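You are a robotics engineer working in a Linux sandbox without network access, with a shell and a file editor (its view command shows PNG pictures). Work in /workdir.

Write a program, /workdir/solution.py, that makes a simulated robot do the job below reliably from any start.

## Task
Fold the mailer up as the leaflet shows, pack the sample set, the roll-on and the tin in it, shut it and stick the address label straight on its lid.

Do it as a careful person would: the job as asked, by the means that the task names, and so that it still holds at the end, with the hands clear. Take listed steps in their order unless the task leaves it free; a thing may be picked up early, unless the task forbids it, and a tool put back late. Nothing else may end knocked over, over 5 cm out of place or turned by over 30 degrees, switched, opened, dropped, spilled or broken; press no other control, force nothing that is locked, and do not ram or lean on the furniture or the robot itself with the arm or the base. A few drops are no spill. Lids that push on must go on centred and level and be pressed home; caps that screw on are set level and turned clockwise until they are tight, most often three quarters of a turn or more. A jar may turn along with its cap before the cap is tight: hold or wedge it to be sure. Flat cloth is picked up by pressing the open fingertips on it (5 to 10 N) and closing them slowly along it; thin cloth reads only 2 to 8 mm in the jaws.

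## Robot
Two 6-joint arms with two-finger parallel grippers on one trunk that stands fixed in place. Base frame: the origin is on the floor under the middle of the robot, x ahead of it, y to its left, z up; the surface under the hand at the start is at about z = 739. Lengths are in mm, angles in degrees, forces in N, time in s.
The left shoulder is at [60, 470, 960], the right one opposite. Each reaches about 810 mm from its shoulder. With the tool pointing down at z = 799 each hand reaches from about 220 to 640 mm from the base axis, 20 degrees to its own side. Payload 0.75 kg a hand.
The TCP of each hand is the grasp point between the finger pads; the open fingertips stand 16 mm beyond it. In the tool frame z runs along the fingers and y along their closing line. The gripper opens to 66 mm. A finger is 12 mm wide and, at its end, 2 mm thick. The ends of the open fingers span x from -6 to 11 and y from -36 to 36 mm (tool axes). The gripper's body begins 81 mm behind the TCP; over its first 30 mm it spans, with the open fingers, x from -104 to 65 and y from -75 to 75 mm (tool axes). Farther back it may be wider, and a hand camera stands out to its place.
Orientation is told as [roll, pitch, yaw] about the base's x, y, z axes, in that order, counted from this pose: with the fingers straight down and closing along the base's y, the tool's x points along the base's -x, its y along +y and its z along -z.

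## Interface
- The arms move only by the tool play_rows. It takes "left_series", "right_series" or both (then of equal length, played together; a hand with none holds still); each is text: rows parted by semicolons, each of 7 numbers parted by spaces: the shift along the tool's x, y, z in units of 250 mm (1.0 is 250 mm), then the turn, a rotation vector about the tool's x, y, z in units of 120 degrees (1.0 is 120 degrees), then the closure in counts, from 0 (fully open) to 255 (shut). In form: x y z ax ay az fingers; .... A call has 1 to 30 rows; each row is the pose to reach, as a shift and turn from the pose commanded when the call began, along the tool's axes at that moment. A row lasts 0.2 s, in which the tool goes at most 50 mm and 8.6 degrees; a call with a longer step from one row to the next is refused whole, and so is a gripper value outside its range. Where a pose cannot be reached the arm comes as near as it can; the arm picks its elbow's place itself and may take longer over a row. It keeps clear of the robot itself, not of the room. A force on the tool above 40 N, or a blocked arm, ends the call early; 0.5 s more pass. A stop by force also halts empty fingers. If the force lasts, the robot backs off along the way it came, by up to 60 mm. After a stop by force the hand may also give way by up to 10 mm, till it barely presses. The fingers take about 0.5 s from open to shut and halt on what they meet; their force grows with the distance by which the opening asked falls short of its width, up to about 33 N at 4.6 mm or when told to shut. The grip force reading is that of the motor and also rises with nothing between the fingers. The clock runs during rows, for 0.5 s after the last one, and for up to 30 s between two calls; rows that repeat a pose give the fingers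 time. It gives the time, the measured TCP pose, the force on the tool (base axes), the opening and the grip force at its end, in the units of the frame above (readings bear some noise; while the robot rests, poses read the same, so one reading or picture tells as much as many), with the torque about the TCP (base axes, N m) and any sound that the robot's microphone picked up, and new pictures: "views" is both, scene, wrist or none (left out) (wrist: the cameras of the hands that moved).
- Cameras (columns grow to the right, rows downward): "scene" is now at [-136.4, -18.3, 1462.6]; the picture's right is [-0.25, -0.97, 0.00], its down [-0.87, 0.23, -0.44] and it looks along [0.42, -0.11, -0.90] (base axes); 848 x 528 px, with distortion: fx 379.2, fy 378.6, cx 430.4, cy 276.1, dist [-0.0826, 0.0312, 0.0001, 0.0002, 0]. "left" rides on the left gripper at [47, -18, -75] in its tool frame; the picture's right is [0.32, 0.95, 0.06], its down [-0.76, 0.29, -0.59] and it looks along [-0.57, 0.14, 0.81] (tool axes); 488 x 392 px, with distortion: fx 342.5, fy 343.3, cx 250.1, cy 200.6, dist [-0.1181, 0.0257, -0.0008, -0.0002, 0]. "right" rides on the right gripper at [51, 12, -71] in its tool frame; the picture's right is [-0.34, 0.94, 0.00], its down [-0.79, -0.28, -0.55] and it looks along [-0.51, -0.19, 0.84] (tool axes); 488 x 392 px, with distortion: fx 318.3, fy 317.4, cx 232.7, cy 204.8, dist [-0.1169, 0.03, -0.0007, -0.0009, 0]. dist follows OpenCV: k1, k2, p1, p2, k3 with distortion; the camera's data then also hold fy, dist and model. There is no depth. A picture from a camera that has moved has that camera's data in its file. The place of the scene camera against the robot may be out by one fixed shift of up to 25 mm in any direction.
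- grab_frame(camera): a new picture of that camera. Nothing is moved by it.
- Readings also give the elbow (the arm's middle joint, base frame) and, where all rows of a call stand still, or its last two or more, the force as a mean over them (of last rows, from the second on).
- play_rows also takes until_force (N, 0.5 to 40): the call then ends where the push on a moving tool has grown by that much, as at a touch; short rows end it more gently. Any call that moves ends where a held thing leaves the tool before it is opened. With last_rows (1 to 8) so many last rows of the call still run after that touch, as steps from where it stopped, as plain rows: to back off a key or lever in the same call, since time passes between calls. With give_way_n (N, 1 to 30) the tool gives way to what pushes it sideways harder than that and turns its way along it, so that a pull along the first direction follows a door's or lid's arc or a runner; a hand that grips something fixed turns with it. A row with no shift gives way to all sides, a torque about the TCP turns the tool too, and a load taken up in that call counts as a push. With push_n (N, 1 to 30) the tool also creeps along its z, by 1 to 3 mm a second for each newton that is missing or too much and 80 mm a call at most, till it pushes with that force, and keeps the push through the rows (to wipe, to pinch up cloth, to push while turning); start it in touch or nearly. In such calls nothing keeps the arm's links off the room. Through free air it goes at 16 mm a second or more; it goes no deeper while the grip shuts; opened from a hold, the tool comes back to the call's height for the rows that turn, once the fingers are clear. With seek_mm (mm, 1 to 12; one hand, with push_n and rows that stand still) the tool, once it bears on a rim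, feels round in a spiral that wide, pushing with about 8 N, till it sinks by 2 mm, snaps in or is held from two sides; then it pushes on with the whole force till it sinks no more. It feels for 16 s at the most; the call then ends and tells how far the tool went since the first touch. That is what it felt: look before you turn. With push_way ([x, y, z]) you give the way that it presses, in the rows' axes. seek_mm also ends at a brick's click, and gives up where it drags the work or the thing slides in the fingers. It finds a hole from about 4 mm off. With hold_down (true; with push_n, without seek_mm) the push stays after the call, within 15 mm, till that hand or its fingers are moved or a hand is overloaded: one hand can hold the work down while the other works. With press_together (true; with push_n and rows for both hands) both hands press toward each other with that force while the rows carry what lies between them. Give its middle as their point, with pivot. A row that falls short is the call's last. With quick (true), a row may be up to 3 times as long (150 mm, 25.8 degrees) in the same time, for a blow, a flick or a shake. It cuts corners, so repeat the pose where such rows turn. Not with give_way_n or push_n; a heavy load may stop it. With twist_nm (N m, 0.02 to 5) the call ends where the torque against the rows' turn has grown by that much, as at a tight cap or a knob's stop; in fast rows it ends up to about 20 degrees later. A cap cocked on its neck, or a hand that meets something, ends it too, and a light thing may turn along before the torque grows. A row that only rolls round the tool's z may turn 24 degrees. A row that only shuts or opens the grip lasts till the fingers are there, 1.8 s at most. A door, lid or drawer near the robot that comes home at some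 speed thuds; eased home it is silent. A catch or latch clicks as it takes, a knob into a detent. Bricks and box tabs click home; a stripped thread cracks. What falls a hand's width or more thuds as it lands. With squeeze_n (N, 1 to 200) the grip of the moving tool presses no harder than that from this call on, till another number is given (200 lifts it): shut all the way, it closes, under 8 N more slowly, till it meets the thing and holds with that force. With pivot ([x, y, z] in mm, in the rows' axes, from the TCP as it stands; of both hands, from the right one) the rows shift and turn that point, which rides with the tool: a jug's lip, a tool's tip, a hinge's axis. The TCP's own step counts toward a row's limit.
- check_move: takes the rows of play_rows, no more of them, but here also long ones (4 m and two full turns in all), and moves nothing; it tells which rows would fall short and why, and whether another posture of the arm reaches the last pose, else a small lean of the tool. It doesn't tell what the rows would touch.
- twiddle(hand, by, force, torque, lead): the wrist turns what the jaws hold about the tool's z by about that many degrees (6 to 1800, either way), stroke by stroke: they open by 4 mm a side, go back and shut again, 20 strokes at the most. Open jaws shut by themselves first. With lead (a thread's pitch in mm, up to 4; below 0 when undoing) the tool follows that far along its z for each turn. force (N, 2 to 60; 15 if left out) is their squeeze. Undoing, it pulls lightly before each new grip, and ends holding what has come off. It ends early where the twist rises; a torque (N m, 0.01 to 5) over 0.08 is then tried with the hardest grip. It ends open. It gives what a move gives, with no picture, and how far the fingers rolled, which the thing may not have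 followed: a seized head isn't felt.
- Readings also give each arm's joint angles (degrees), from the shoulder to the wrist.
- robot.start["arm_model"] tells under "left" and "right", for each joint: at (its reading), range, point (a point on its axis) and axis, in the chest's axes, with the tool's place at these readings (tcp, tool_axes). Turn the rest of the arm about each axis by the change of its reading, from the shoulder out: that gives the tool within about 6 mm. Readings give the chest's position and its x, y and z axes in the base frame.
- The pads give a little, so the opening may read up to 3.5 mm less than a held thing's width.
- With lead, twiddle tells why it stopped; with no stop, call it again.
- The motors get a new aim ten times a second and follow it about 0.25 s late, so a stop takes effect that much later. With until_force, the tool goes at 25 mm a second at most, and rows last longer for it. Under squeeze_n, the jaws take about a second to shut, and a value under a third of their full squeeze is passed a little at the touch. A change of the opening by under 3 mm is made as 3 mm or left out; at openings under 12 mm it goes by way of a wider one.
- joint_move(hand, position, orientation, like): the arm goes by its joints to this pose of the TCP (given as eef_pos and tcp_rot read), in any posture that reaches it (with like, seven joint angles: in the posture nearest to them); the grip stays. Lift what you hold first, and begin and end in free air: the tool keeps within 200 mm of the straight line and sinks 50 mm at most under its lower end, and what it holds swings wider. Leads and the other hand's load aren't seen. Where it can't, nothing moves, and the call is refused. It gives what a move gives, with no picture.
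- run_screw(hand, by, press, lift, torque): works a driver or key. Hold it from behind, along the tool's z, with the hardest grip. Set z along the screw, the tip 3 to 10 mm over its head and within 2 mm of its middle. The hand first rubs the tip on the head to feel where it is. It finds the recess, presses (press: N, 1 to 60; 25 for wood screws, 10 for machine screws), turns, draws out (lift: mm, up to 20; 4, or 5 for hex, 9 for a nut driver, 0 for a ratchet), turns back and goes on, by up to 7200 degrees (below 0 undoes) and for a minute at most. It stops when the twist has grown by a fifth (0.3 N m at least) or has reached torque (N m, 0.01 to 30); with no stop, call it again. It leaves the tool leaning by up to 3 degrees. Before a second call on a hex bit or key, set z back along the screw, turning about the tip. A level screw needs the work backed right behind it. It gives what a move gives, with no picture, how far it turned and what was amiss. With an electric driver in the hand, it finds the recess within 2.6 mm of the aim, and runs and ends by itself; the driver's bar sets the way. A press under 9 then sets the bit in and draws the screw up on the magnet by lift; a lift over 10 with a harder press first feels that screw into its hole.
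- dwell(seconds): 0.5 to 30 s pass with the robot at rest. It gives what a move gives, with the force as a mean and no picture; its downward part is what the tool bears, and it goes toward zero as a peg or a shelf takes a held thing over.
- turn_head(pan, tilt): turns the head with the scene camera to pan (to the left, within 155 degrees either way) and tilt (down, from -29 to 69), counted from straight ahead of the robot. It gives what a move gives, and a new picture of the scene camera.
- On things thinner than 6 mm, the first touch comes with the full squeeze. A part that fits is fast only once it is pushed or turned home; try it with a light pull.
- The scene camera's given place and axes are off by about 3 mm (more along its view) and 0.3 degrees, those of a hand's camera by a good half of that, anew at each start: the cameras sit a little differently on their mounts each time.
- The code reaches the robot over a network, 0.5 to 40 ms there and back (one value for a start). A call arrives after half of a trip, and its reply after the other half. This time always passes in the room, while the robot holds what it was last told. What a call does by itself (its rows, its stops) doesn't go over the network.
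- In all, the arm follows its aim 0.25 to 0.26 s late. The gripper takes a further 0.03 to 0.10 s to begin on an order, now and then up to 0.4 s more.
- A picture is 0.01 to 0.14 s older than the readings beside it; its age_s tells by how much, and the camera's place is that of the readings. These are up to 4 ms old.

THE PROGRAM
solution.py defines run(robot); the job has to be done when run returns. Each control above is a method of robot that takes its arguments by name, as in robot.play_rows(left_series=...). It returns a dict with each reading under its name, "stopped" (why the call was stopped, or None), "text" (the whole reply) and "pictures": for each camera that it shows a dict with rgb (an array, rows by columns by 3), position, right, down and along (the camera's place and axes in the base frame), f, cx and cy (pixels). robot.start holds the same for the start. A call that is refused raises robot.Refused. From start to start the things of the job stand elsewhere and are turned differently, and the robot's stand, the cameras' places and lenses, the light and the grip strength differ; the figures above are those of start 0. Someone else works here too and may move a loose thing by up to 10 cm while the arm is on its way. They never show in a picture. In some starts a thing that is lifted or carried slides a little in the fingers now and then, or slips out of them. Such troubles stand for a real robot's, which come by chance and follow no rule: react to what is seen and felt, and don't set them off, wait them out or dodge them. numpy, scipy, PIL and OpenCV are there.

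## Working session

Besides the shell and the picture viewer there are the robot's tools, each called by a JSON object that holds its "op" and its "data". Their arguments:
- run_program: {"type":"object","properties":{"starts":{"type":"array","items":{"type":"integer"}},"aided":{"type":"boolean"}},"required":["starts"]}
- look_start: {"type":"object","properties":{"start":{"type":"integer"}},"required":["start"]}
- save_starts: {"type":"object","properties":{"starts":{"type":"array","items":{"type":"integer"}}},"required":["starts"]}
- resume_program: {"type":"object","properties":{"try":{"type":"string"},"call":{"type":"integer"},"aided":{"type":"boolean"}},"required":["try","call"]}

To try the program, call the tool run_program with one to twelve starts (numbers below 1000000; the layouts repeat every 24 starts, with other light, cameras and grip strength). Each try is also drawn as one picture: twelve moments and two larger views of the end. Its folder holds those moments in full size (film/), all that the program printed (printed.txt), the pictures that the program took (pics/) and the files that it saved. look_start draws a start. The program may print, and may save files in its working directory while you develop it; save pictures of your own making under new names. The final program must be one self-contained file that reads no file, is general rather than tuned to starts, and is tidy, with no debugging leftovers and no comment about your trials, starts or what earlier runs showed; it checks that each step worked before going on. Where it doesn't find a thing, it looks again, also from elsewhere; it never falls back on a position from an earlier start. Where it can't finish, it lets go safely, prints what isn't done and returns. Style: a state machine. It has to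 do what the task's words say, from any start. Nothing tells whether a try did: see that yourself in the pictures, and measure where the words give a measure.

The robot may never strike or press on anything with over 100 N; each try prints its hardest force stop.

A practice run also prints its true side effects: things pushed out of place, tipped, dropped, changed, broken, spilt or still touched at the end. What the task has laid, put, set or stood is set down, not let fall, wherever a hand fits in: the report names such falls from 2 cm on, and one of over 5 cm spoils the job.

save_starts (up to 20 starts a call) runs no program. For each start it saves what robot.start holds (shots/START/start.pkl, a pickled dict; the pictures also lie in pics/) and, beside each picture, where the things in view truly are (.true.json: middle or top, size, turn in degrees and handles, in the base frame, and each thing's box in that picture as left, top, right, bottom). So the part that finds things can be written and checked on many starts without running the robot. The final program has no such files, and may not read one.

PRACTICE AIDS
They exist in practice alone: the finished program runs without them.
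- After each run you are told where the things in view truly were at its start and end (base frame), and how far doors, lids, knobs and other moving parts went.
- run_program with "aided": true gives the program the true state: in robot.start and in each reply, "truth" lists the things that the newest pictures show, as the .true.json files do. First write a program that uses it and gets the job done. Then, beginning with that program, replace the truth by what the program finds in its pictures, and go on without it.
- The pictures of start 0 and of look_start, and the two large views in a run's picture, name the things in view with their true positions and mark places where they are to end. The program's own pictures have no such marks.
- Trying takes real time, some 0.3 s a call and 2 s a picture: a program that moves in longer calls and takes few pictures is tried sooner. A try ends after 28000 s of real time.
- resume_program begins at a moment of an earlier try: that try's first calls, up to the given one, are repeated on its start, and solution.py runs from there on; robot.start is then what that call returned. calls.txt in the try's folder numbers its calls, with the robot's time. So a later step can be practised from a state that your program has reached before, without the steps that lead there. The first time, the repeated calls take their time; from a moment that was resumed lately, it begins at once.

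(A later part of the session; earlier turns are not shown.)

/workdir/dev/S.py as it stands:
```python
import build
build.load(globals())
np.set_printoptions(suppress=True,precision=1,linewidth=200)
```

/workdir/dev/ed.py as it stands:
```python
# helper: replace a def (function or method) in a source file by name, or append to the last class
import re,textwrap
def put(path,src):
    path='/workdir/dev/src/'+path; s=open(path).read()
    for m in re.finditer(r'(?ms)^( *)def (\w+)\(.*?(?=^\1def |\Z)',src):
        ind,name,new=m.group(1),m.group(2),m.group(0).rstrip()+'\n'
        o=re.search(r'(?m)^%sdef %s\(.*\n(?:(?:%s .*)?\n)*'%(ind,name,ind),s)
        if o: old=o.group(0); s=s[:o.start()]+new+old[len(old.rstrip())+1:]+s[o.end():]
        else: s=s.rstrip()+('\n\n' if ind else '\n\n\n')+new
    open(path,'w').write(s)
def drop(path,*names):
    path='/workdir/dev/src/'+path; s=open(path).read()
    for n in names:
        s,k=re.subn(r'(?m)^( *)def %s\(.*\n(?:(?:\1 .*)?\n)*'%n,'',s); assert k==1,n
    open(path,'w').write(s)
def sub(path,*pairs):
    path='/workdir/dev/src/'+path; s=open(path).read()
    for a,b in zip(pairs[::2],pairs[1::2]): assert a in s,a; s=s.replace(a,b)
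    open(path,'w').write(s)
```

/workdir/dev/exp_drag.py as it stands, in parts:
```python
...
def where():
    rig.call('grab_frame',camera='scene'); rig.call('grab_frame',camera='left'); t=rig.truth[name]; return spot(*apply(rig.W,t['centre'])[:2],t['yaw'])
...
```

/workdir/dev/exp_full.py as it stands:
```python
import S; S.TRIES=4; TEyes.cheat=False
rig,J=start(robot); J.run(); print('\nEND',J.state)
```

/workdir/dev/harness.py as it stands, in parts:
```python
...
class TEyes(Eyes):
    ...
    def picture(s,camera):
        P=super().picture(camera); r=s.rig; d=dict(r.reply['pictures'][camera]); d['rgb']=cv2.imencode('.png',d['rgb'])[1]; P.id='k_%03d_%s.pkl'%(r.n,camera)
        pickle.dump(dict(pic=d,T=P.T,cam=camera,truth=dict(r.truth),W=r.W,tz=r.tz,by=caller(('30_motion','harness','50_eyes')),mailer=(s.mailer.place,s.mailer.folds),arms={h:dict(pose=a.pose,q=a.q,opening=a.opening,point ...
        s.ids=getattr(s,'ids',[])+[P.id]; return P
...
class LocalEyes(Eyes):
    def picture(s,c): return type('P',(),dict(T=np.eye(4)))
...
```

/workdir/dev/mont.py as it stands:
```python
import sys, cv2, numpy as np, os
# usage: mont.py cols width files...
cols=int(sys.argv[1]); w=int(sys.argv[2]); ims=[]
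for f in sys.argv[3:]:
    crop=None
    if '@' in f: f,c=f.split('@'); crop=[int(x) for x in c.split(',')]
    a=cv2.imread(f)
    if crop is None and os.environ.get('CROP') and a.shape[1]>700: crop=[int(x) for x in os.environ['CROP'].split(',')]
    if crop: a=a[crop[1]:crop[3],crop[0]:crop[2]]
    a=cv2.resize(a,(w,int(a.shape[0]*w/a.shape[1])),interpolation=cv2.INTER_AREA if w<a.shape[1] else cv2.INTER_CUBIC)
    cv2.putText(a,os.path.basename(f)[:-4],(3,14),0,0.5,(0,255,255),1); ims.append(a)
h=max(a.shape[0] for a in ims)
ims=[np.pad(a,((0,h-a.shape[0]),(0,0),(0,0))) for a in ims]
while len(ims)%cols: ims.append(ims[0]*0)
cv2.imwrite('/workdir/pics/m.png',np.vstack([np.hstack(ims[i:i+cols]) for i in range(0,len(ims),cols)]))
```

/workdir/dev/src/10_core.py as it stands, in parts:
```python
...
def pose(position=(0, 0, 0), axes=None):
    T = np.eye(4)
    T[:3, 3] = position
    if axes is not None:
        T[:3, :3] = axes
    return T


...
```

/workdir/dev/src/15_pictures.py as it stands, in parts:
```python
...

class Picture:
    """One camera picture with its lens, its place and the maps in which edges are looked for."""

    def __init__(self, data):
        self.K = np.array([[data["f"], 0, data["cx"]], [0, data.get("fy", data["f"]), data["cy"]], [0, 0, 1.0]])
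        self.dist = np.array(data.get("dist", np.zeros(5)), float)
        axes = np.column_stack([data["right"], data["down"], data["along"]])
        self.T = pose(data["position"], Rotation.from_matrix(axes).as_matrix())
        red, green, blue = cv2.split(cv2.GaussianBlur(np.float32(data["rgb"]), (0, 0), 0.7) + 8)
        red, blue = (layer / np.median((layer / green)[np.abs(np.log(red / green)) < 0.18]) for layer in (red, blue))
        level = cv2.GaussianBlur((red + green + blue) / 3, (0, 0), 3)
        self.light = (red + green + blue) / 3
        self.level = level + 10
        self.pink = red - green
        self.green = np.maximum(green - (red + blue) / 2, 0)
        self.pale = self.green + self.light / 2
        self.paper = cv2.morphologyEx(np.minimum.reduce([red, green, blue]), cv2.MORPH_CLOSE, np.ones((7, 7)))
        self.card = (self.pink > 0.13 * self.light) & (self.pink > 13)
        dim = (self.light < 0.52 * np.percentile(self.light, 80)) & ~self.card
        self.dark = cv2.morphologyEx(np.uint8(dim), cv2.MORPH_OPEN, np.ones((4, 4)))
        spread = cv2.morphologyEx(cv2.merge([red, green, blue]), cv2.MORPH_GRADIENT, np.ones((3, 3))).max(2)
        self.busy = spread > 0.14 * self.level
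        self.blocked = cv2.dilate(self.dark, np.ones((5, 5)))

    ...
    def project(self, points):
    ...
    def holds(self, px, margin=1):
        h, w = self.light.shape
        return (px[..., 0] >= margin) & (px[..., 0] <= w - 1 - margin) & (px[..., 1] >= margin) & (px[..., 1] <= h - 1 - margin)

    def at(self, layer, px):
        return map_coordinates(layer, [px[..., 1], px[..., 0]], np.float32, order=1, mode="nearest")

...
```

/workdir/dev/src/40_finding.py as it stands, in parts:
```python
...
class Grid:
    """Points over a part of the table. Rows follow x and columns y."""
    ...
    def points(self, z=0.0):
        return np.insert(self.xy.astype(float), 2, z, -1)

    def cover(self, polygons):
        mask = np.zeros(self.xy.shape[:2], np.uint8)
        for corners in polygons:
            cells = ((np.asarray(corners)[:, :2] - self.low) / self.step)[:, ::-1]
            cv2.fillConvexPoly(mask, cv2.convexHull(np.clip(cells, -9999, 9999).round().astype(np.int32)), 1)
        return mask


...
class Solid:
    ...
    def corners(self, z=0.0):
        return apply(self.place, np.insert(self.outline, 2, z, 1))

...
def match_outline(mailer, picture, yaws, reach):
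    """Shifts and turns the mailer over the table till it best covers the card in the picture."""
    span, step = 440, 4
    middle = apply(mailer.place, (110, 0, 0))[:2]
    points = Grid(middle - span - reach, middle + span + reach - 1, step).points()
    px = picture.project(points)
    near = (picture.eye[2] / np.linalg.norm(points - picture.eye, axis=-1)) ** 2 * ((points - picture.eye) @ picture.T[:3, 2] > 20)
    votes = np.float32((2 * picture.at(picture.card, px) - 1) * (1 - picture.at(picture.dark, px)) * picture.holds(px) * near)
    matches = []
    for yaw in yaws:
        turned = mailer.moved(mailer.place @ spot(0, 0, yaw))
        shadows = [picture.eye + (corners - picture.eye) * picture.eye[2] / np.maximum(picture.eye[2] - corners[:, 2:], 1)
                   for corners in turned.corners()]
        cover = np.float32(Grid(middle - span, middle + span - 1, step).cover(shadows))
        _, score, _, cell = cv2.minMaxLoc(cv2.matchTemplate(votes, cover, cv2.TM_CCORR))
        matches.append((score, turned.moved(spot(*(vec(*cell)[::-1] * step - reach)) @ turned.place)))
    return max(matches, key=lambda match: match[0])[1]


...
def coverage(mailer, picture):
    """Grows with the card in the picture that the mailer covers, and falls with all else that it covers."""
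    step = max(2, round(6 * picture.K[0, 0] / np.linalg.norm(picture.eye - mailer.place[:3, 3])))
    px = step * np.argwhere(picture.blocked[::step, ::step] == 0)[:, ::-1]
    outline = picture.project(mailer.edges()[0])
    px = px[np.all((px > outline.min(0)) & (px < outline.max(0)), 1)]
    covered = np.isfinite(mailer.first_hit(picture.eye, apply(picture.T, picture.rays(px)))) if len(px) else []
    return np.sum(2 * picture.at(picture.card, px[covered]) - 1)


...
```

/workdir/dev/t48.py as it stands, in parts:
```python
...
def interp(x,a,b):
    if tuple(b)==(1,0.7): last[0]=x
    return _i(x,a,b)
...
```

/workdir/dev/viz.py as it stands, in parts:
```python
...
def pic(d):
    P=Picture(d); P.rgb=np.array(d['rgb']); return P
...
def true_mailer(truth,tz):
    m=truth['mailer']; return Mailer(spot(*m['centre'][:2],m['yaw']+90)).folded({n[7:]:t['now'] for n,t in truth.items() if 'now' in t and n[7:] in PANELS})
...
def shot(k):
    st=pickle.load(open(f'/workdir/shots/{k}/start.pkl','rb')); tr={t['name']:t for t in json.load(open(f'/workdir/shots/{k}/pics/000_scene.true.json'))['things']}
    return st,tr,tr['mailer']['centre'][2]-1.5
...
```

{"op": "run_program", "data": {"starts": [101,102,307,287,235], "aided": true}}

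```text
start 101: the program ran to its end; ended at 116 s after 81 calls; force stops 0; side effects: none; picture: runs/087_start101/film.png
truly, at the start (base frame, mm): mailer middle [307.0, 11.0, 747.0], turned -60.0 degrees; sample set middle [546.0, 281.0, 753.0], turned 144.0 degrees; mailer inside top [311.0, 13.0, 748.0], turned -60.0 degrees; roll-on middle [366.0, 305.0, 753.0], turned 157.0 degrees; tin middle [291.0, 273.0, 754.0], turned -107.0 degrees; address label middle [414.0, -347.0, 820.0], turned -95.0 degrees; mailer left lid wing middle [413.0, 203.0, 747.0], turned to 0.0 degrees (shut 90.0, open 0.0); mailer left back ear middle [328.0, 162.0, 747.0], turned to 0.0 degrees (shut 90.0, open 0.0); mailer right front ear middle [287.0, -141.0, 747.0], turned to -0.0 degrees (shut 90.0, open 0.0); mailer front wall middle [226.0, -36.0, 747.0], turned to 0.0 degrees (shut 90.0, open 0.0); mailer lid middle [470.0, 104.0, 747.0], turned to -0.0 degrees (shut 90.0, open 0.0); mailer right outer wall middle [374.0, -105.0, 747.0], turned to -0.0 degrees (shut 90.0, open 0.0); mailer back wall middle [389.0, 58.0, 747.0], turned to -0.0 degrees (shut 90.0, open 0.0); mailer left outer wall middle [241.0, 127.0, 747.0], turned to -0.0 degrees (shut 90.0, open 0.0); mailer left wall top middle [221.0, 161.0, 747.0], turned to 0.0 degrees (shut 90.0, open 0.0); mailer left inner wall middle [202.0, 194.0, 747.0], turned to 0.0 degrees (shut 90.0, open 0.0)
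truly, at the end (base frame, mm): mailer middle [307.0, 11.0, 747.0], turned -60.0 degrees; sample set middle [546.0, 281.0, 753.0], turned 144.0 degrees; mailer inside top [311.0, 13.0, 748.0], turned -60.0 degrees; roll-on middle [366.0, 305.0, 753.0], turned 157.0 degrees; tin middle [291.0, 273.0, 754.0], turned -107.0 degrees; address label middle [414.0, -347.0, 820.0], turned -95.0 degrees; label feeder middle [457.0, -351.0, 783.0], turned -95.0 degrees; face cloth middle [353.0, -653.0, 771.0], its own corners [[322.0, -596.0, 750.0], [388.0, -690.0, 752.0], [424.0, -752.0, 750.0], [389.0, -605.0, 781.0]], 23% lying open; mailer left lid wing middle [413.0, 203.0, 747.0], turned to 0.0 degrees (shut 90.0, open 0.0); mailer left inner wall middle [202.0, 194.0, 747.0], turned to 0.0 degrees (shut 90.0, open 0.0); mailer left back ear middle [328.0, 162.0, 747.0], turned to 0.0 degrees (shut 90.0, open 0.0); mailer right inner wall middle [413.0, -172.0, 747.0], turned to 0.0 degrees (shut 90.0, open 0.0); mailer left wall top middle [221.0, 161.0, 747.0], turned to 0.0 degrees (shut 90.0, open 0.0); mailer right front ear middle [287.0, -141.0, 747.0], turned to -0.0 degrees (shut 90.0, open 0.0); mailer right wall top middle [394.0, -139.0, 747.0], turned to 0.0 degrees (shut 90.0, open 0.0); mailer left outer wall middle [241.0, 127.0, 747.0], turned to -0.0 degrees (shut 90.0, open 0.0)
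truly, parts that move: mailer left lid wing turns from 90 (shut) to 0 (open) degrees: 0 at the start, 0 to 0 on the way, 0 at the end; mailer left back ear turns from 90 (shut) to 0 (open) degrees: 0 at the start, 0 to 0 on the way, 0 at the end; mailer right front ear turns from 90 (shut) to 0 (open) degrees: -0 at the start, -0 to -0 on the way, -0 at the end; mailer front wall turns from 90 (shut) to 0 (open) degrees: 0 at the start, 0 to 0 on the way, 0 at the end; mailer lid turns from 90 (shut) to 0 (open) degrees: -0 at the start, -0 to -0 on the way, -0 at the end; mailer right outer wall turns from 90 (shut) to 0 (open) degrees: -0 at the start, -0 to -0 on the way, -0 at the end; mailer back wall turns from 90 (shut) to 0 (open) degrees: -0 at the start, -0 to -0 on the way, -0 at the end; mailer left outer wall turns from 90 (shut) to 0 (open) degrees: -0 at the start, -0 to -0 on the way, -0 at the end

start 102: the program ran to its end; ended at 112 s after 79 calls; force stops 0; side effects: none; picture: runs/087_start102/film.png
truly, at the start (base frame, mm): mailer middle [319.0, -123.0, 739.0], turned -93.0 degrees; sample set middle [458.0, 139.0, 745.0], turned 5.0 degrees; mailer inside top [323.0, -123.0, 740.0], turned -93.0 degrees; roll-on middle [575.0, 141.0, 745.0], turned -42.0 degrees; tin middle [327.0, 273.0, 745.0], turned 152.0 degrees; address label middle [470.0, -358.0, 813.0], turned -128.0 degrees; mailer left inner wall middle [331.0, 88.0, 739.0], turned to 0.0 degrees (shut 90.0, open 0.0); mailer left wall top middle [329.0, 50.0, 739.0], turned to 0.0 degrees (shut 90.0, open 0.0); mailer back wall middle [413.0, -128.0, 739.0], turned to -0.0 degrees (shut 90.0, open 0.0); mailer left outer wall middle [326.0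, 11.0, 739.0], turned to -0.0 degrees (shut 90.0, open 0.0); mailer front wall middle [225.0, -117.0, 739.0], turned to 0.0 degrees (shut 90.0, open 0.0); mailer left back ear middle [419.0, -7.0, 739.0], turned to 0.0 degrees (shut 90.0, open 0.0); mailer right outer wall middle [311.0, -256.0, 739.0], turned to -0.0 degrees (shut 90.0, open 0.0); mailer left front ear middle [233.0, 4.0, 739.0], turned to -0.0 degrees (shut 90.0, open 0.0); mailer right back ear middle [405.0, -249.0, 739.0], turned to 0.0 degrees (shut 90.0, open 0.0); mailer right front ear middle [219.0, -239.0, 739.0], turned to -0.0 degrees (shut 90.0, open 0.0)
truly, at the end (base frame, mm): mailer middle [319.0, -123.0, 739.0], turned -93.0 degrees; sample set middle [458.0, 139.0, 745.0], turned 5.0 degrees; mailer inside top [323.0, -123.0, 740.0], turned -93.0 degrees; roll-on middle [575.0, 141.0, 745.0], turned -42.0 degrees; tin middle [327.0, 273.0, 745.0], turned 152.0 degrees; address label middle [470.0, -358.0, 813.0], turned -128.0 degrees; mailer right inner wall middle [307.0, -333.0, 739.0], turned to 0.0 degrees (shut 90.0, open 0.0); label feeder middle [504.0, -384.0, 775.0], turned -128.0 degrees; mailer right wall top middle [309.0, -295.0, 739.0], turned to 0.0 degrees (shut 90.0, open 0.0); mailer right outer wall middle [311.0, -256.0, 739.0], turned to -0.0 degrees (shut 90.0, open 0.0); face cloth middle [320.0, -663.0, 763.0], its own corners [[297.0, -603.0, 742.0], [349.0, -705.0, 745.0], [376.0, -771.0, 742.0], [361.0, -621.0, 774.0]], 23% lying open; mailer right back ear middle [405.0, -249.0, 739.0], turned to 0.0 degrees (shut 90.0, open 0.0); mailer right front ear middle [219.0, -239.0, 739.0], turned to -0.0 degrees (shut 90.0, open 0.0); mailer right lid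 wing middle [500.0, -246.0, 739.0], turned to 0.0 degrees (shut 90.0, open 0.0); mailer back wall middle [413.0, -128.0, 739.0], turned to -0.0 degrees (shut 90.0, open 0.0); mailer front wall middle [225.0, -117.0, 739.0], turned to 0.0 degrees (shut 90.0, open 0.0)
truly, parts that move: mailer left inner wall turns from 90 (shut) to 0 (open) degrees: 0 at the start, 0 to 0 on the way, 0 at the end; mailer left wall top turns from 90 (shut) to 0 (open) degrees: 0 at the start, 0 to 0 on the way, 0 at the end; mailer back wall turns from 90 (shut) to 0 (open) degrees: -0 at the start, -0 to -0 on the way, -0 at the end; mailer left outer wall turns from 90 (shut) to 0 (open) degrees: -0 at the start, -0 to -0 on the way, -0 at the end; mailer front wall turns from 90 (shut) to 0 (open) degrees: 0 at the start, 0 to 0 on the way, 0 at the end; mailer left back ear turns from 90 (shut) to 0 (open) degrees: 0 at the start, 0 to 0 on the way, 0 at the end; mailer right outer wall turns from 90 (shut) to 0 (open) degrees: -0 at the start, -0 to -0 on the way, -0 at the end; mailer left front ear turns from 90 (shut) to 0 (open) degrees: -0 at the start, -0 to -0 on the way, -0 at the end

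start 307: the program ran to its end; ended at 105 s after 71 calls; force stops 0; side effects: none; picture: runs/087_start307/film.png
truly, at the start (base frame, mm): mailer middle [346.0, -114.0, 732.0], turned -117.0 degrees; sample set middle [604.0, 59.0, 738.0], turned -135.0 degrees; mailer inside top [350.0, -116.0, 733.0], turned -117.0 degrees; roll-on middle [496.0, 172.0, 738.0], turned -173.0 degrees; tin middle [321.0, 146.0, 739.0], turned -8.0 degrees; address label middle [455.0, -422.0, 806.0], turned -88.0 degrees; mailer left inner wall middle [441.0, 75.0, 732.0], turned to 0.0 degrees (shut 90.0, open 0.0); mailer left wall top middle [424.0, 41.0, 732.0], turned to 0.0 degrees (shut 90.0, open 0.0); mailer left outer wall middle [407.0, 6.0, 732.0], turned to -0.0 degrees (shut 90.0, open 0.0); mailer left front ear middle [318.0, 37.0, 732.0], turned to -0.0 degrees (shut 90.0, open 0.0); mailer left back ear middle [484.0, -47.0, 732.0], turned to 0.0 degrees (shut 90.0, open 0.0); mailer right back ear middle [375.0, -264.0, 732.0], turned to 0.0 degrees (shut 90.0, open 0.0); mailer right outer wall middle [286.0, -233.0, 732.0], turned to -0.0 degrees (shut 90.0, open 0.0); mailer back wall middle [431.0, -156.0, 732.0], turned to -0.0 degrees (shut 90.0, open 0.0); mailer right wall top middle [268.0, -268.0, 732.0], turned to 0.0 degrees (shut 90.0, open 0.0); mailer right inner wall middle [251.0, -302.0, 732.0], turned to 0.0 degrees (shut 90.0, open 0.0)
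truly, at the end (base frame, mm): mailer middle [346.0, -114.0, 732.0], turned -117.0 degrees; sample set middle [604.0, 59.0, 738.0], turned -135.0 degrees; mailer inside top [350.0, -116.0, 733.0], turned -117.0 degrees; roll-on middle [496.0, 172.0, 738.0], turned -173.0 degrees; tin middle [321.0, 146.0, 739.0], turned -8.0 degrees; address label middle [455.0, -422.0, 806.0], turned -88.0 degrees; label feeder middle [498.0, -420.0, 768.0], turned -88.0 degrees; mailer right inner wall middle [251.0, -302.0, 732.0], turned to 0.0 degrees (shut 90.0, open 0.0); mailer right back ear middle [375.0, -264.0, 732.0], turned to 0.0 degrees (shut 90.0, open 0.0); mailer right wall top middle [268.0, -268.0, 732.0], turned to 0.0 degrees (shut 90.0, open 0.0); mailer right lid wing middle [463.0, -299.0, 732.0], turned to 0.0 degrees (shut 90.0, open 0.0); mailer right outer wall middle [286.0, -233.0, 732.0], turned to -0.0 degrees (shut 90.0, open 0.0); mailer right front ear middle [208.0, -180.0, 732.0], turned to -0.0 degrees (shut 90.0, open 0.0); mailer back wall middle [431.0, -156.0, 732.0], turned to -0.0 degrees (shut 90.0, open 0.0); mailer lid middle [514.0, -198.0, 732.0], turned to -0.0 degrees (shut 90.0, open 0.0); face cloth middle [315.0, -766.0, 757.0], its own corners [[291.0, -705.0, 735.0], [344.0, -807.0, 738.0], [373.0, -873.0, 735.0], [356.0, -723.0, 767.0]], 23% lying open
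truly, parts that move: mailer left inner wall turns from 90 (shut) to 0 (open) degrees: 0 at the start, 0 to 0 on the way, 0 at the end; mailer left wall top turns from 90 (shut) to 0 (open) degrees: 0 at the start, 0 to 0 on the way, 0 at the end; mailer left outer wall turns from 90 (shut) to 0 (open) degrees: -0 at the start, -0 to -0 on the way, -0 at the end; mailer left front ear turns from 90 (shut) to 0 (open) degrees: -0 at the start, -0 to -0 on the way, -0 at the end; mailer left back ear turns from 90 (shut) to 0 (open) degrees: 0 at the start, 0 to 0 on the way, 0 at the end; mailer right back ear turns from 90 (shut) to 0 (open) degrees: 0 at the start, 0 to 0 on the way, 0 at the end; mailer right outer wall turns from 90 (shut) to 0 (open) degrees: -0 at the start, -0 to -0 on the way, -0 at the end; mailer back wall turns from 90 (shut) to 0 (open) degrees: -0 at the start, -0 to -0 on the way, -0 at the end

start 287: the program ran to its end; ended at 114 s after 83 calls; force stops 0; side effects: none; picture: runs/087_start287/film.png
truly, at the start (base frame, mm): mailer middle [289.0, -9.0, 748.0], turned -84.0 degrees; sample set middle [504.0, 277.0, 754.0], turned 110.0 degrees; mailer inside top [293.0, -8.0, 749.0], turned -84.0 degrees; roll-on middle [500.0, 366.0, 754.0], turned 172.0 degrees; tin middle [353.0, 318.0, 754.0], turned 2.0 degrees; address label middle [404.0, -322.0, 821.0], turned -105.0 degrees; mailer right outer wall middle [302.0, -142.0, 748.0], turned to -0.0 degrees (shut 90.0, open 0.0); mailer front wall middle [195.0, -18.0, 748.0], turned to 0.0 degrees (shut 90.0, open 0.0); mailer right front ear middle [208.0, -139.0, 748.0], turned to -0.0 degrees (shut 90.0, open 0.0); mailer back wall middle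 [383.0, 1.0, 748.0], turned to -0.0 degrees (shut 90.0, open 0.0); mailer right wall top middle [306.0, -181.0, 748.0], turned to 0.0 degrees (shut 90.0, open 0.0); mailer right back ear middle [394.0, -120.0, 748.0], turned to 0.0 degrees (shut 90.0, open 0.0); mailer left inner wall middle [268.0, 202.0, 748.0], turned to 0.0 degrees (shut 90.0, open 0.0); mailer right inner wall middle [310.0, -219.0, 748.0], turned to 0.0 degrees (shut 90.0, open 0.0); mailer left lid wing middle [464.0, 123.0, 748.0], turned to 0.0 degrees (shut 90.0, open 0.0); mailer left back ear middle [369.0, 122.0, 748.0], turned to 0.0 degrees (shut 90.0, open 0.0)
truly, at the end (base frame, mm): mailer middle [289.0, -9.0, 748.0], turned -84.0 degrees; sample set middle [504.0, 277.0, 754.0], turned 110.0 degrees; mailer inside top [293.0, -8.0, 749.0], turned -84.0 degrees; roll-on middle [500.0, 366.0, 754.0], turned 172.0 degrees; tin middle [353.0, 318.0, 754.0], turned 2.0 degrees; address label middle [404.0, -322.0, 821.0], turned -105.0 degrees; label feeder middle [445.0, -334.0, 784.0], turned -105.0 degrees; face cloth middle [378.0, -584.0, 772.0], its own corners [[350.0, -526.0, 751.0], [410.0, -623.0, 754.0], [443.0, -687.0, 751.0], [416.0, -539.0, 782.0]], 23% lying open; mailer right inner wall middle [310.0, -219.0, 748.0], turned to 0.0 degrees (shut 90.0, open 0.0); mailer left inner wall middle [268.0, 202.0, 748.0], turned to 0.0 degrees (shut 90.0, open 0.0); mailer right wall top middle [306.0, -181.0, 748.0], turned to 0.0 degrees (shut 90.0, open 0.0); mailer left wall top middle [272.0, 163.0, 748.0], turned to 0.0 degrees (shut 90.0, open 0.0); mailer right outer wall middle [302.0, -142.0, 748.0], turned to -0.0 degrees (shut 90.0, open 0.0); serum bottle middle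 [331.0, -750.0, 759.0], turned -112.0 degrees; mailer left outer wall middle [275.0, 125.0, 748.0], turned to -0.0 degrees (shut 90.0, open 0.0); mailer left back ear middle [369.0, 122.0, 748.0], turned to 0.0 degrees (shut 90.0, open 0.0)
truly, parts that move: mailer right outer wall turns from 90 (shut) to 0 (open) degrees: -0 at the start, -0 to -0 on the way, -0 at the end; mailer front wall turns from 90 (shut) to 0 (open) degrees: 0 at the start, 0 to 0 on the way, 0 at the end; mailer right front ear turns from 90 (shut) to 0 (open) degrees: -0 at the start, -0 to -0 on the way, -0 at the end; mailer back wall turns from 90 (shut) to 0 (open) degrees: -0 at the start, -0 to -0 on the way, -0 at the end; mailer right wall top turns from 90 (shut) to 0 (open) degrees: 0 at the start, 0 to 0 on the way, 0 at the end; mailer right back ear turns from 90 (shut) to 0 (open) degrees: 0 at the start, 0 to 0 on the way, 0 at the end; mailer left inner wall turns from 90 (shut) to 0 (open) degrees: 0 at the start, 0 to 0 on the way, 0 at the end; mailer right inner wall turns from 90 (shut) to 0 (open) degrees: 0 at the start, 0 to 0 on the way, 0 at the end

start 235: the program ran to its end; ended at 105 s after 71 calls; force stops 0; side effects: none; picture: runs/087_start235/film.png
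truly, at the start (base frame, mm): mailer middle [346.0, -114.0, 732.0], turned -117.0 degrees; sample set middle [604.0, 60.0, 738.0], turned -135.0 degrees; mailer inside top [350.0, -116.0, 733.0], turned -117.0 degrees; roll-on middle [496.0, 172.0, 738.0], turned -173.0 degrees; tin middle [321.0, 146.0, 739.0], turned -8.0 degrees; address label middle [455.0, -422.0, 806.0], turned -88.0 degrees; mailer right back ear middle [375.0, -264.0, 732.0], turned to 0.0 degrees (shut 90.0, open 0.0); mailer left front ear middle [318.0, 37.0, 732.0], turned to -0.0 degrees (shut 90.0, open 0.0); mailer right outer wall middle [286.0, -233.0, 732.0], turned to -0.0 degrees (shut 90.0, open 0.0); mailer back wall middle [431.0, -156.0, 732.0], turned to -0.0 degrees (shut 90.0, open 0.0); mailer right wall top middle [269.0, -268.0, 732.0], turned to 0.0 degrees (shut 90.0, open 0.0); mailer right lid wing middle [463.0, -299.0, 732.0], turned to 0.0 degrees (shut 90.0, open 0.0); mailer left wall top middle [424.0, 41.0, 732.0], turned to 0.0 degrees (shut 90.0, open 0.0); mailer left outer wall middle [407.0, 6.0, 732.0], turned to -0.0 degrees (shut 90.0, open 0.0); mailer left inner wall middle [441.0, 75.0, 732.0], turned to 0.0 degrees (shut 90.0, open 0.0); mailer right inner wall middle [251.0, -302.0, 732.0], turned to 0.0 degrees (shut 90.0, open 0.0)
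truly, at the end (base frame, mm): mailer middle [346.0, -114.0, 732.0], turned -117.0 degrees; sample set middle [604.0, 60.0, 738.0], turned -135.0 degrees; mailer inside top [350.0, -116.0, 733.0], turned -117.0 degrees; roll-on middle [496.0, 172.0, 738.0], turned -173.0 degrees; tin middle [321.0, 146.0, 739.0], turned -8.0 degrees; address label middle [455.0, -422.0, 806.0], turned -88.0 degrees; label feeder middle [498.0, -420.0, 768.0], turned -88.0 degrees; mailer right inner wall middle [251.0, -302.0, 732.0], turned to 0.0 degrees (shut 90.0, open 0.0); mailer right back ear middle [375.0, -264.0, 732.0], turned to 0.0 degrees (shut 90.0, open 0.0); mailer right wall top middle [269.0, -268.0, 732.0], turned to 0.0 degrees (shut 90.0, open 0.0); mailer right lid wing middle [463.0, -299.0, 732.0], turned to 0.0 degrees (shut 90.0, open 0.0); mailer right outer wall middle [286.0, -233.0, 732.0], turned to -0.0 degrees (shut 90.0, open 0.0); mailer right front ear middle [208.0, -180.0, 732.0], turned to -0.0 degrees (shut 90.0, open 0.0); mailer back wall middle [431.0, -156.0, 732.0], turned to -0.0 degrees (shut 90.0, open 0.0); mailer lid middle [514.0, -198.0, 732.0], turned to -0.0 degrees (shut 90.0, open 0.0); face cloth middle [315.0, -766.0, 757.0], its own corners [[292.0, -705.0, 735.0], [345.0, -807.0, 738.0], [373.0, -873.0, 735.0], [356.0, -723.0, 767.0]], 23% lying open
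truly, parts that move: mailer right back ear turns from 90 (shut) to 0 (open) degrees: 0 at the start, 0 to 0 on the way, 0 at the end; mailer left front ear turns from 90 (shut) to 0 (open) degrees: -0 at the start, -0 to -0 on the way, -0 at the end; mailer right outer wall turns from 90 (shut) to 0 (open) degrees: -0 at the start, -0 to -0 on the way, -0 at the end; mailer back wall turns from 90 (shut) to 0 (open) degrees: -0 at the start, -0 to -0 on the way, -0 at the end; mailer right wall top turns from 90 (shut) to 0 (open) degrees: 0 at the start, 0 to 0 on the way, 0 at the end; mailer right lid wing turns from 90 (shut) to 0 (open) degrees: 0 at the start, 0 to 0 on the way, 0 at the end; mailer left wall top turns from 90 (shut) to 0 (open) degrees: 0 at the start, 0 to 0 on the way, 0 at the end; mailer left outer wall turns from 90 (shut) to 0 (open) degrees: -0 at the start, -0 to -0 on the way, -0 at the end
```

```bash
cd /workdir/dev; for k in 101 102 307 287 235; do echo $k $(ls ../runs/087_start$k/k_*left* | wc -l) $(ls ../runs/087_start$k/k_*right* | wc -l) $(grep -a sights ../runs/087_start$k/out.txt); done; python3 mont.py 6 290 $(ls ../runs/087_start307/pics/*_left.png | tail -n +2) $(ls ../runs/087_start287/pics/*_left.png | tail -n +2 | head -10)
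```

```text
101 11 10 # sights left 10 # sights right 0
102 10 11 # sights left 2 # sights right 9
307 6 11 # sights left 0 # sights right 11
287 11 11 # sights left 5 # sights right 11
235 6 11 # sights left 5 # sights right 1
```

View /workdir/pics/m.png

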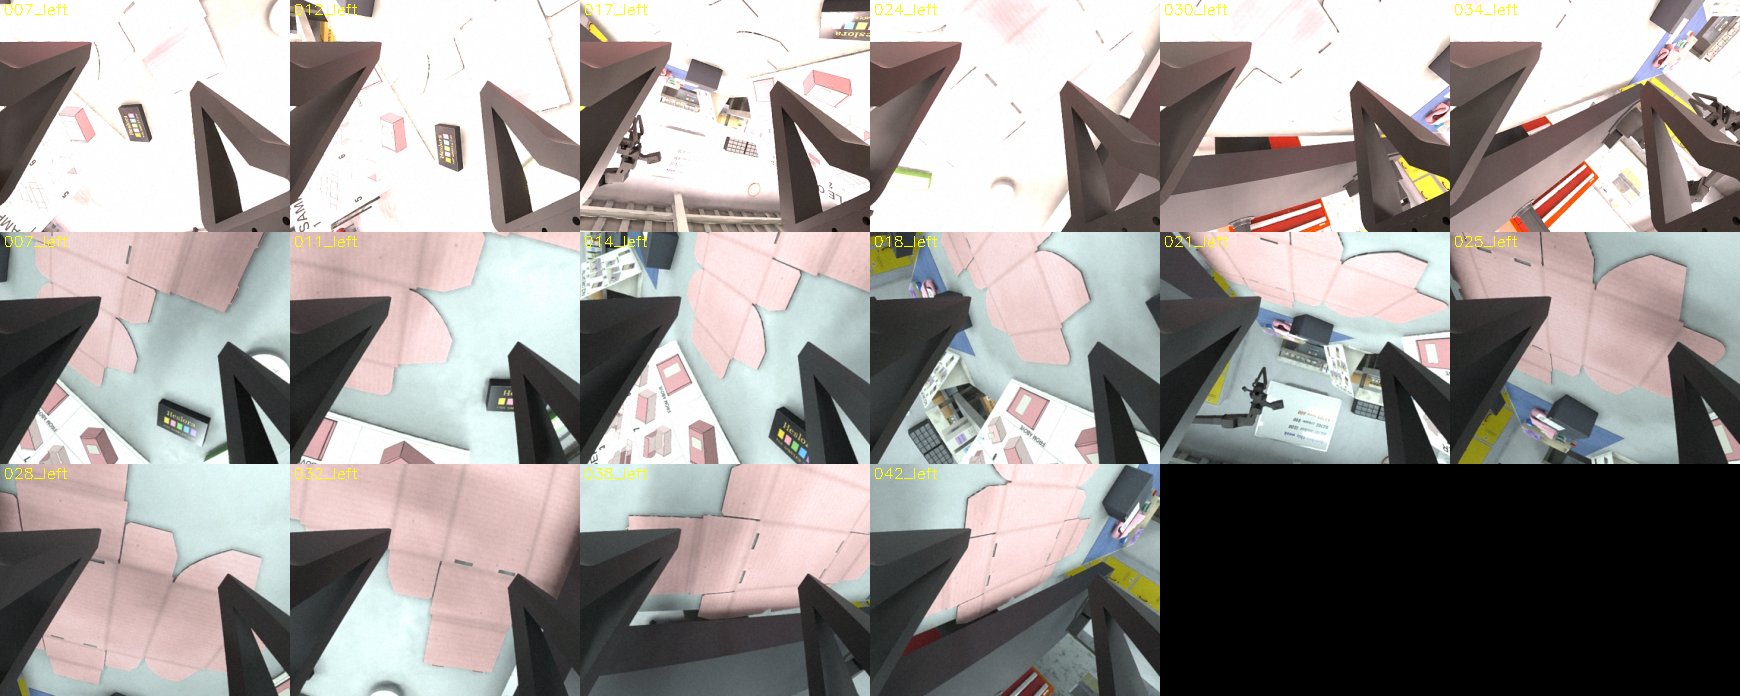

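```bash
cd /workdir/dev; cat > t66.py <<'E'
import cv2,numpy as np,glob
for r,c in (('087_start307','left'),('087_start307','right'),('087_start287','left'),('087_start287','right'),('087_start235','right'),('087_start101','right'),('080_start101','right'),('080_start102','left'),('068_start17','right'),('080_start105','left'),('080_start96','left')):
    fs=sorted(glob.glob('../runs/%s/pics/*_%s.png'%(r,c)))[:26]
    print(r[4:],c[0],*('%.0f/%.0f'%(a.mean(),np.percentile(a,8)) for a in (cv2.imread(f).mean(2) for f in fs)))
E
python3 t66.py
```

```text
start307 l 185/53 207/70 206/73 184/60 200/74 174/60 170/63
start307 r 146/34 140/34 134/32 135/31 107/17 119/23 130/24 140/31 129/38 113/29 114/33 128/33
start287 l 194/46 161/36 179/42 173/41 160/48 157/36 140/36 165/45 167/45 135/41 131/44 170/45
start287 r 156/36 150/39 137/32 157/41 148/34 126/25 125/24 144/33 152/49 123/35 116/36 148/40
start235 r 172/45 173/49 176/50 171/51 147/33 146/44 169/46 177/40 161/51 157/47 146/47 172/45
start101 r 184/47 182/51 191/51 178/50 181/46 164/44 188/56 181/60 172/53 155/52 203/64
start101 r 184/47 183/51 191/51 178/51 181/46 165/45 188/56 182/60 172/53 155/52 203/64 184/53 184/48 182/52 190/51 157/41 181/53 185/62 161/48 150/49 195/59 189/55 194/53 183/52 186/48 163/44
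start102 l 193/46 191/50 180/49 174/47 168/48 178/48 183/44 181/58 158/46 141/43 187/50 185/47 177/47 186/52 173/51 181/49 180/43 182/58 152/43 136/41 194/53 191/50 193/55 176/48 174/52 187/52
start17 r 173/34 168/37 163/33 139/30 163/33 139/30 169/36 168/36 146/42 127/38 129/43 158/45 145/38 129/35 139/31 111/27 123/29 118/30 143/36 107/28 114/30 131/31 135/27 138/44 128/43 122/36
start105 l 125/28 134/31 144/35 130/37 117/22 132/29 140/29 127/35 111/24 126/32 128/31 140/32 125/35 109/30 118/35 132/31 134/32 129/31 92/19 117/29 121/31 114/27 84/18 104/24 95/21 92/21
start96 l 128/26 125/24 118/23 127/25 122/33 111/20 117/26 123/29 111/30 99/26 92/26 129/31 104/29 98/27 113/30 109/29 106/28 118/22 125/24 118/22 86/20 128/33 115/29 101/22 70/18 93/20
```

```bash
cd /workdir/dev; cat > t67.py <<'E'
# card mask quality in all start pictures (scene: by truth; wrists: rough truth)
from harness import *
import viz,os
R=[]
for k in sorted(map(int,os.listdir('../shots'))):
    st,tr,tz=viz.shot(k); M=viz.true_mailer(tr,tz); g=Grid((200,-500),(640,300),6); cov=g.cover(M.corners())
    for cam in ('scene','left','right'):
        n=7 if cam=='scene' else 11; P=viz.pic(st['pictures'][cam]); P.T=pose((0,0,-tz))@P.T; o=[]
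        for m in (cv2.erode(cov,np.ones((n,n)))>0,(cv2.dilate(cov,np.ones((n+4,n+4)))==0)&(cv2.dilate(cov,np.ones((31,31)))>0)):
            px=P.project(g.points()[m&(g.xy[...,0]>270)]); px=px[P.holds(px,3)]; px=px[P.at(P.blocked,px)==0]; o.append(P.at(P.card,px).mean() if len(px)>80 else np.nan)
        R.append((k,cam[0],*o))
for c in 'sl':
    Q=[r for r in R if (r[1]=='s')==(c=='s')]
    print('missed',*('%d%s:%.2f'%r[:3] for r in sorted((r for r in Q if r[2]==r[2]),key=lambda r:r[2])[:14]))
    print('false',*('%d%s:%.2f'%(*r[:2],r[3]) for r in sorted((r for r in Q if r[3]==r[3]),key=lambda r:-r[3])[:8]))
E
python3 t67.py; cat > e_.py <<'E'
from ed import *
sub('15_pictures.py','''class Picture:
''','''WHITE = 261


def colour_layers(rgb):
    """Red, green and blue without the camera's colour cast, and how near (0 to 1) each is to being overexposed."""
    rgb = cv2.GaussianBlur(np.float32(rgb), (0, 0), 0.7) + 8
    clipped, redness = rgb > WHITE - 3, np.log(rgb[..., 0] / rgb[..., 1])
    dull = (np.abs(redness) < 0.25) & ~clipped.any(2)
    grey = rgb[dull & (np.abs(redness - np.percentile(redness[dull], 20)) < 0.13)]
    cast = np.median(grey / grey[:, 1:2], 0)
    rgb, ceiling = rgb / cast, WHITE / cast[:2].max()
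    rgb = np.minimum(np.where(clipped, np.maximum(rgb, rgb[..., 1:2]), rgb), ceiling)
    return rgb, np.maximum(1 + (rgb - ceiling) / 25, 0)


class Picture:
''','''        red, green, blue = cv2.split(cv2.GaussianBlur(np.float32(data["rgb"]), (0, 0), 0.7) + 8)
        red, blue = (layer / np.median((layer / green)[np.abs(np.log(red / green)) < 0.18]) for layer in (red, blue))
        level = cv2.GaussianBlur((red + green + blue) / 3, (0, 0), 3)
        self.light = (red + green + blue) / 3
        self.level = level + 10
        self.pink = red - green
''','''        rgb, glare = colour_layers(data["rgb"])
        red, green, blue = cv2.split(rgb + 50 * glare)
        grey = rgb.mean(2)
        self.white = glare.min(2) > 0.7
        self.light = (red + green + blue) / 3
        self.level = cv2.GaussianBlur(grey, (0, 0), 3) + 10
        self.pink = red - green + np.interp(glare[..., 0].mean(), (0.1, 0.25), (0, 30)) * glare[..., 0]
''','''        self.card = (self.pink > 0.13 * self.light) & (self.pink > 13)
        dim = (self.light < 0.52 * np.percentile(self.light, 80)) & ~self.card
''','''        self.card = red - green > np.maximum(0.13 * grey, 13)
        self.votes = np.where(self.card, 1.0, self.white - 1.0)
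        dim = (grey < 0.52 * np.percentile(grey, 80)) & ~self.card
''','cv2.merge([red, green, blue]), cv2.MORPH_GRADIENT','rgb, cv2.MORPH_GRADIENT')
sub('40_finding.py','(2 * picture.at(picture.card, px) - 1) * (1 -','picture.at(picture.votes, px) * (1 -','2 * picture.at(picture.card, px) - 1','picture.at(picture.votes, px)',
'2 * picture.at(picture.card, px[covered]) - 1','picture.at(picture.votes, px[covered])')
E
python3 e_.py; python3 t67.py
```

```text
missed 244s:0.81 226s:0.81 291s:0.89 240s:0.89 286s:0.90 210s:0.96 208s:0.96 298s:0.99 279s:0.99 241s:0.99 6s:0.99 102s:0.99 267s:1.00 282s:1.00
false 317s:0.01 35s:0.01 314s:0.01 275s:0.01 26s:0.01 299s:0.01 203s:0.01 200s:0.01
missed 235r:0.13 102l:0.14 307l:0.34 101r:0.37 17r:0.58 291l:0.81 298r:0.89 226r:0.91 102r:0.92 16l:0.92 286r:0.93 10r:0.96 250r:0.96 217l:0.97
false 13r:0.09 253r:0.09 301r:0.09 205r:0.09 274r:0.09 250r:0.08 229r:0.08 277r:0.07
missed 291s:0.93 298s:0.99 241s:0.99 6s:0.99 102s:0.99 267s:1.00 21s:1.00 217s:1.00 310s:1.00 1s:1.00 306s:1.00 309s:1.00 258s:1.00 216s:1.00
false 317s:0.01 35s:0.01 314s:0.01 275s:0.01 26s:0.01 299s:0.01 203s:0.01 294s:0.01
missed 307l:0.19 235r:0.59 101r:0.73 102l:0.76 298r:0.90 102r:0.92 226r:0.94 10r:0.96 250r:0.97 270r:0.97 274r:0.97 217l:0.97 30r:0.98 6r:0.98
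false 13r:0.09 253r:0.09 301r:0.09 205r:0.09 274r:0.09 250r:0.08 229r:0.08 298r:0.07
```

```bash
cd /workdir; ls dev; wc -l dev/src/*.py; ls runs | tail -20
```

```text
S.py
__pycache__
blank.py
build.py
cal0.pkl
cal1.pkl
cal_all.pkl
clr.py
core.py
crop.py
d1.py
d2.py
d3.py
des.py
e_.py
ed.py
exp.py
exp_drag.py
exp_full.py
exp_look.py
exp_peel.py
expo.pkl
fin
harness.py
l0.py
l1.py
lab.py
last
lines.pkl
loader.py
mont.py
o1
o1.txt
o2
o2.txt
o3
old_hands3.py
old_hands7.py
old_harness7.py
ov
p2.sh
pre1.py
q1.py
q2.py
q3.py
q4.py
show
sim.py
solution_068.py
solution_078.py
solution_080.py
src
t1.py
t10.py
t11.py
t12.py
t13.py
t14.py
t15.py
t16.py
t17.py
t17b.py
t18.py
t19.py
t2.py
t20.py
t21.py
t22.py
t23.py
t24.py
t25.py
t25m.py
t26.py
t27.py
t28.py
t29.py
t3.py
t30.py
t31.py
t32.py
t32b.py
t33.py
t34.py
t35.py
t36.py
t37.py
t37b.py
t38.py
t39.py
t4.py
t40.py
t41.py
t42.py
t43.py
t44.py
t45.py
t46.py
t47.py
t48.py
t49.py
t5.py
t50.py
t51.py
t52.py
t53.py
t54.py
t55.py
t56.py
t57.py
t58.py
t59.py
t6.py
t60.py
t61.py
t62.py
t63.py
t64.py
t65.py
t66.py
t67.py
t7.py
t8.py
t9.py
top.py
viz.py
   156 dev/src/10_core.py
   163 dev/src/15_pictures.py
   160 dev/src/20_mailer.py
   301 dev/src/30_motion.py
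   275 dev/src/40_finding.py
   178 dev/src/50_eyes.py
   502 dev/src/60_hands.py
   382 dev/src/70_carrying.py
   276 dev/src/80_job.py
  2393 total
079_start90
079_start94
079_start95
080_start100
080_start101
080_start102
080_start103
080_start104
080_start105
080_start106
080_start115
080_start96
080_start97
080_start98
080_start99
087_start101
087_start102
087_start235
087_start287
087_start307
```

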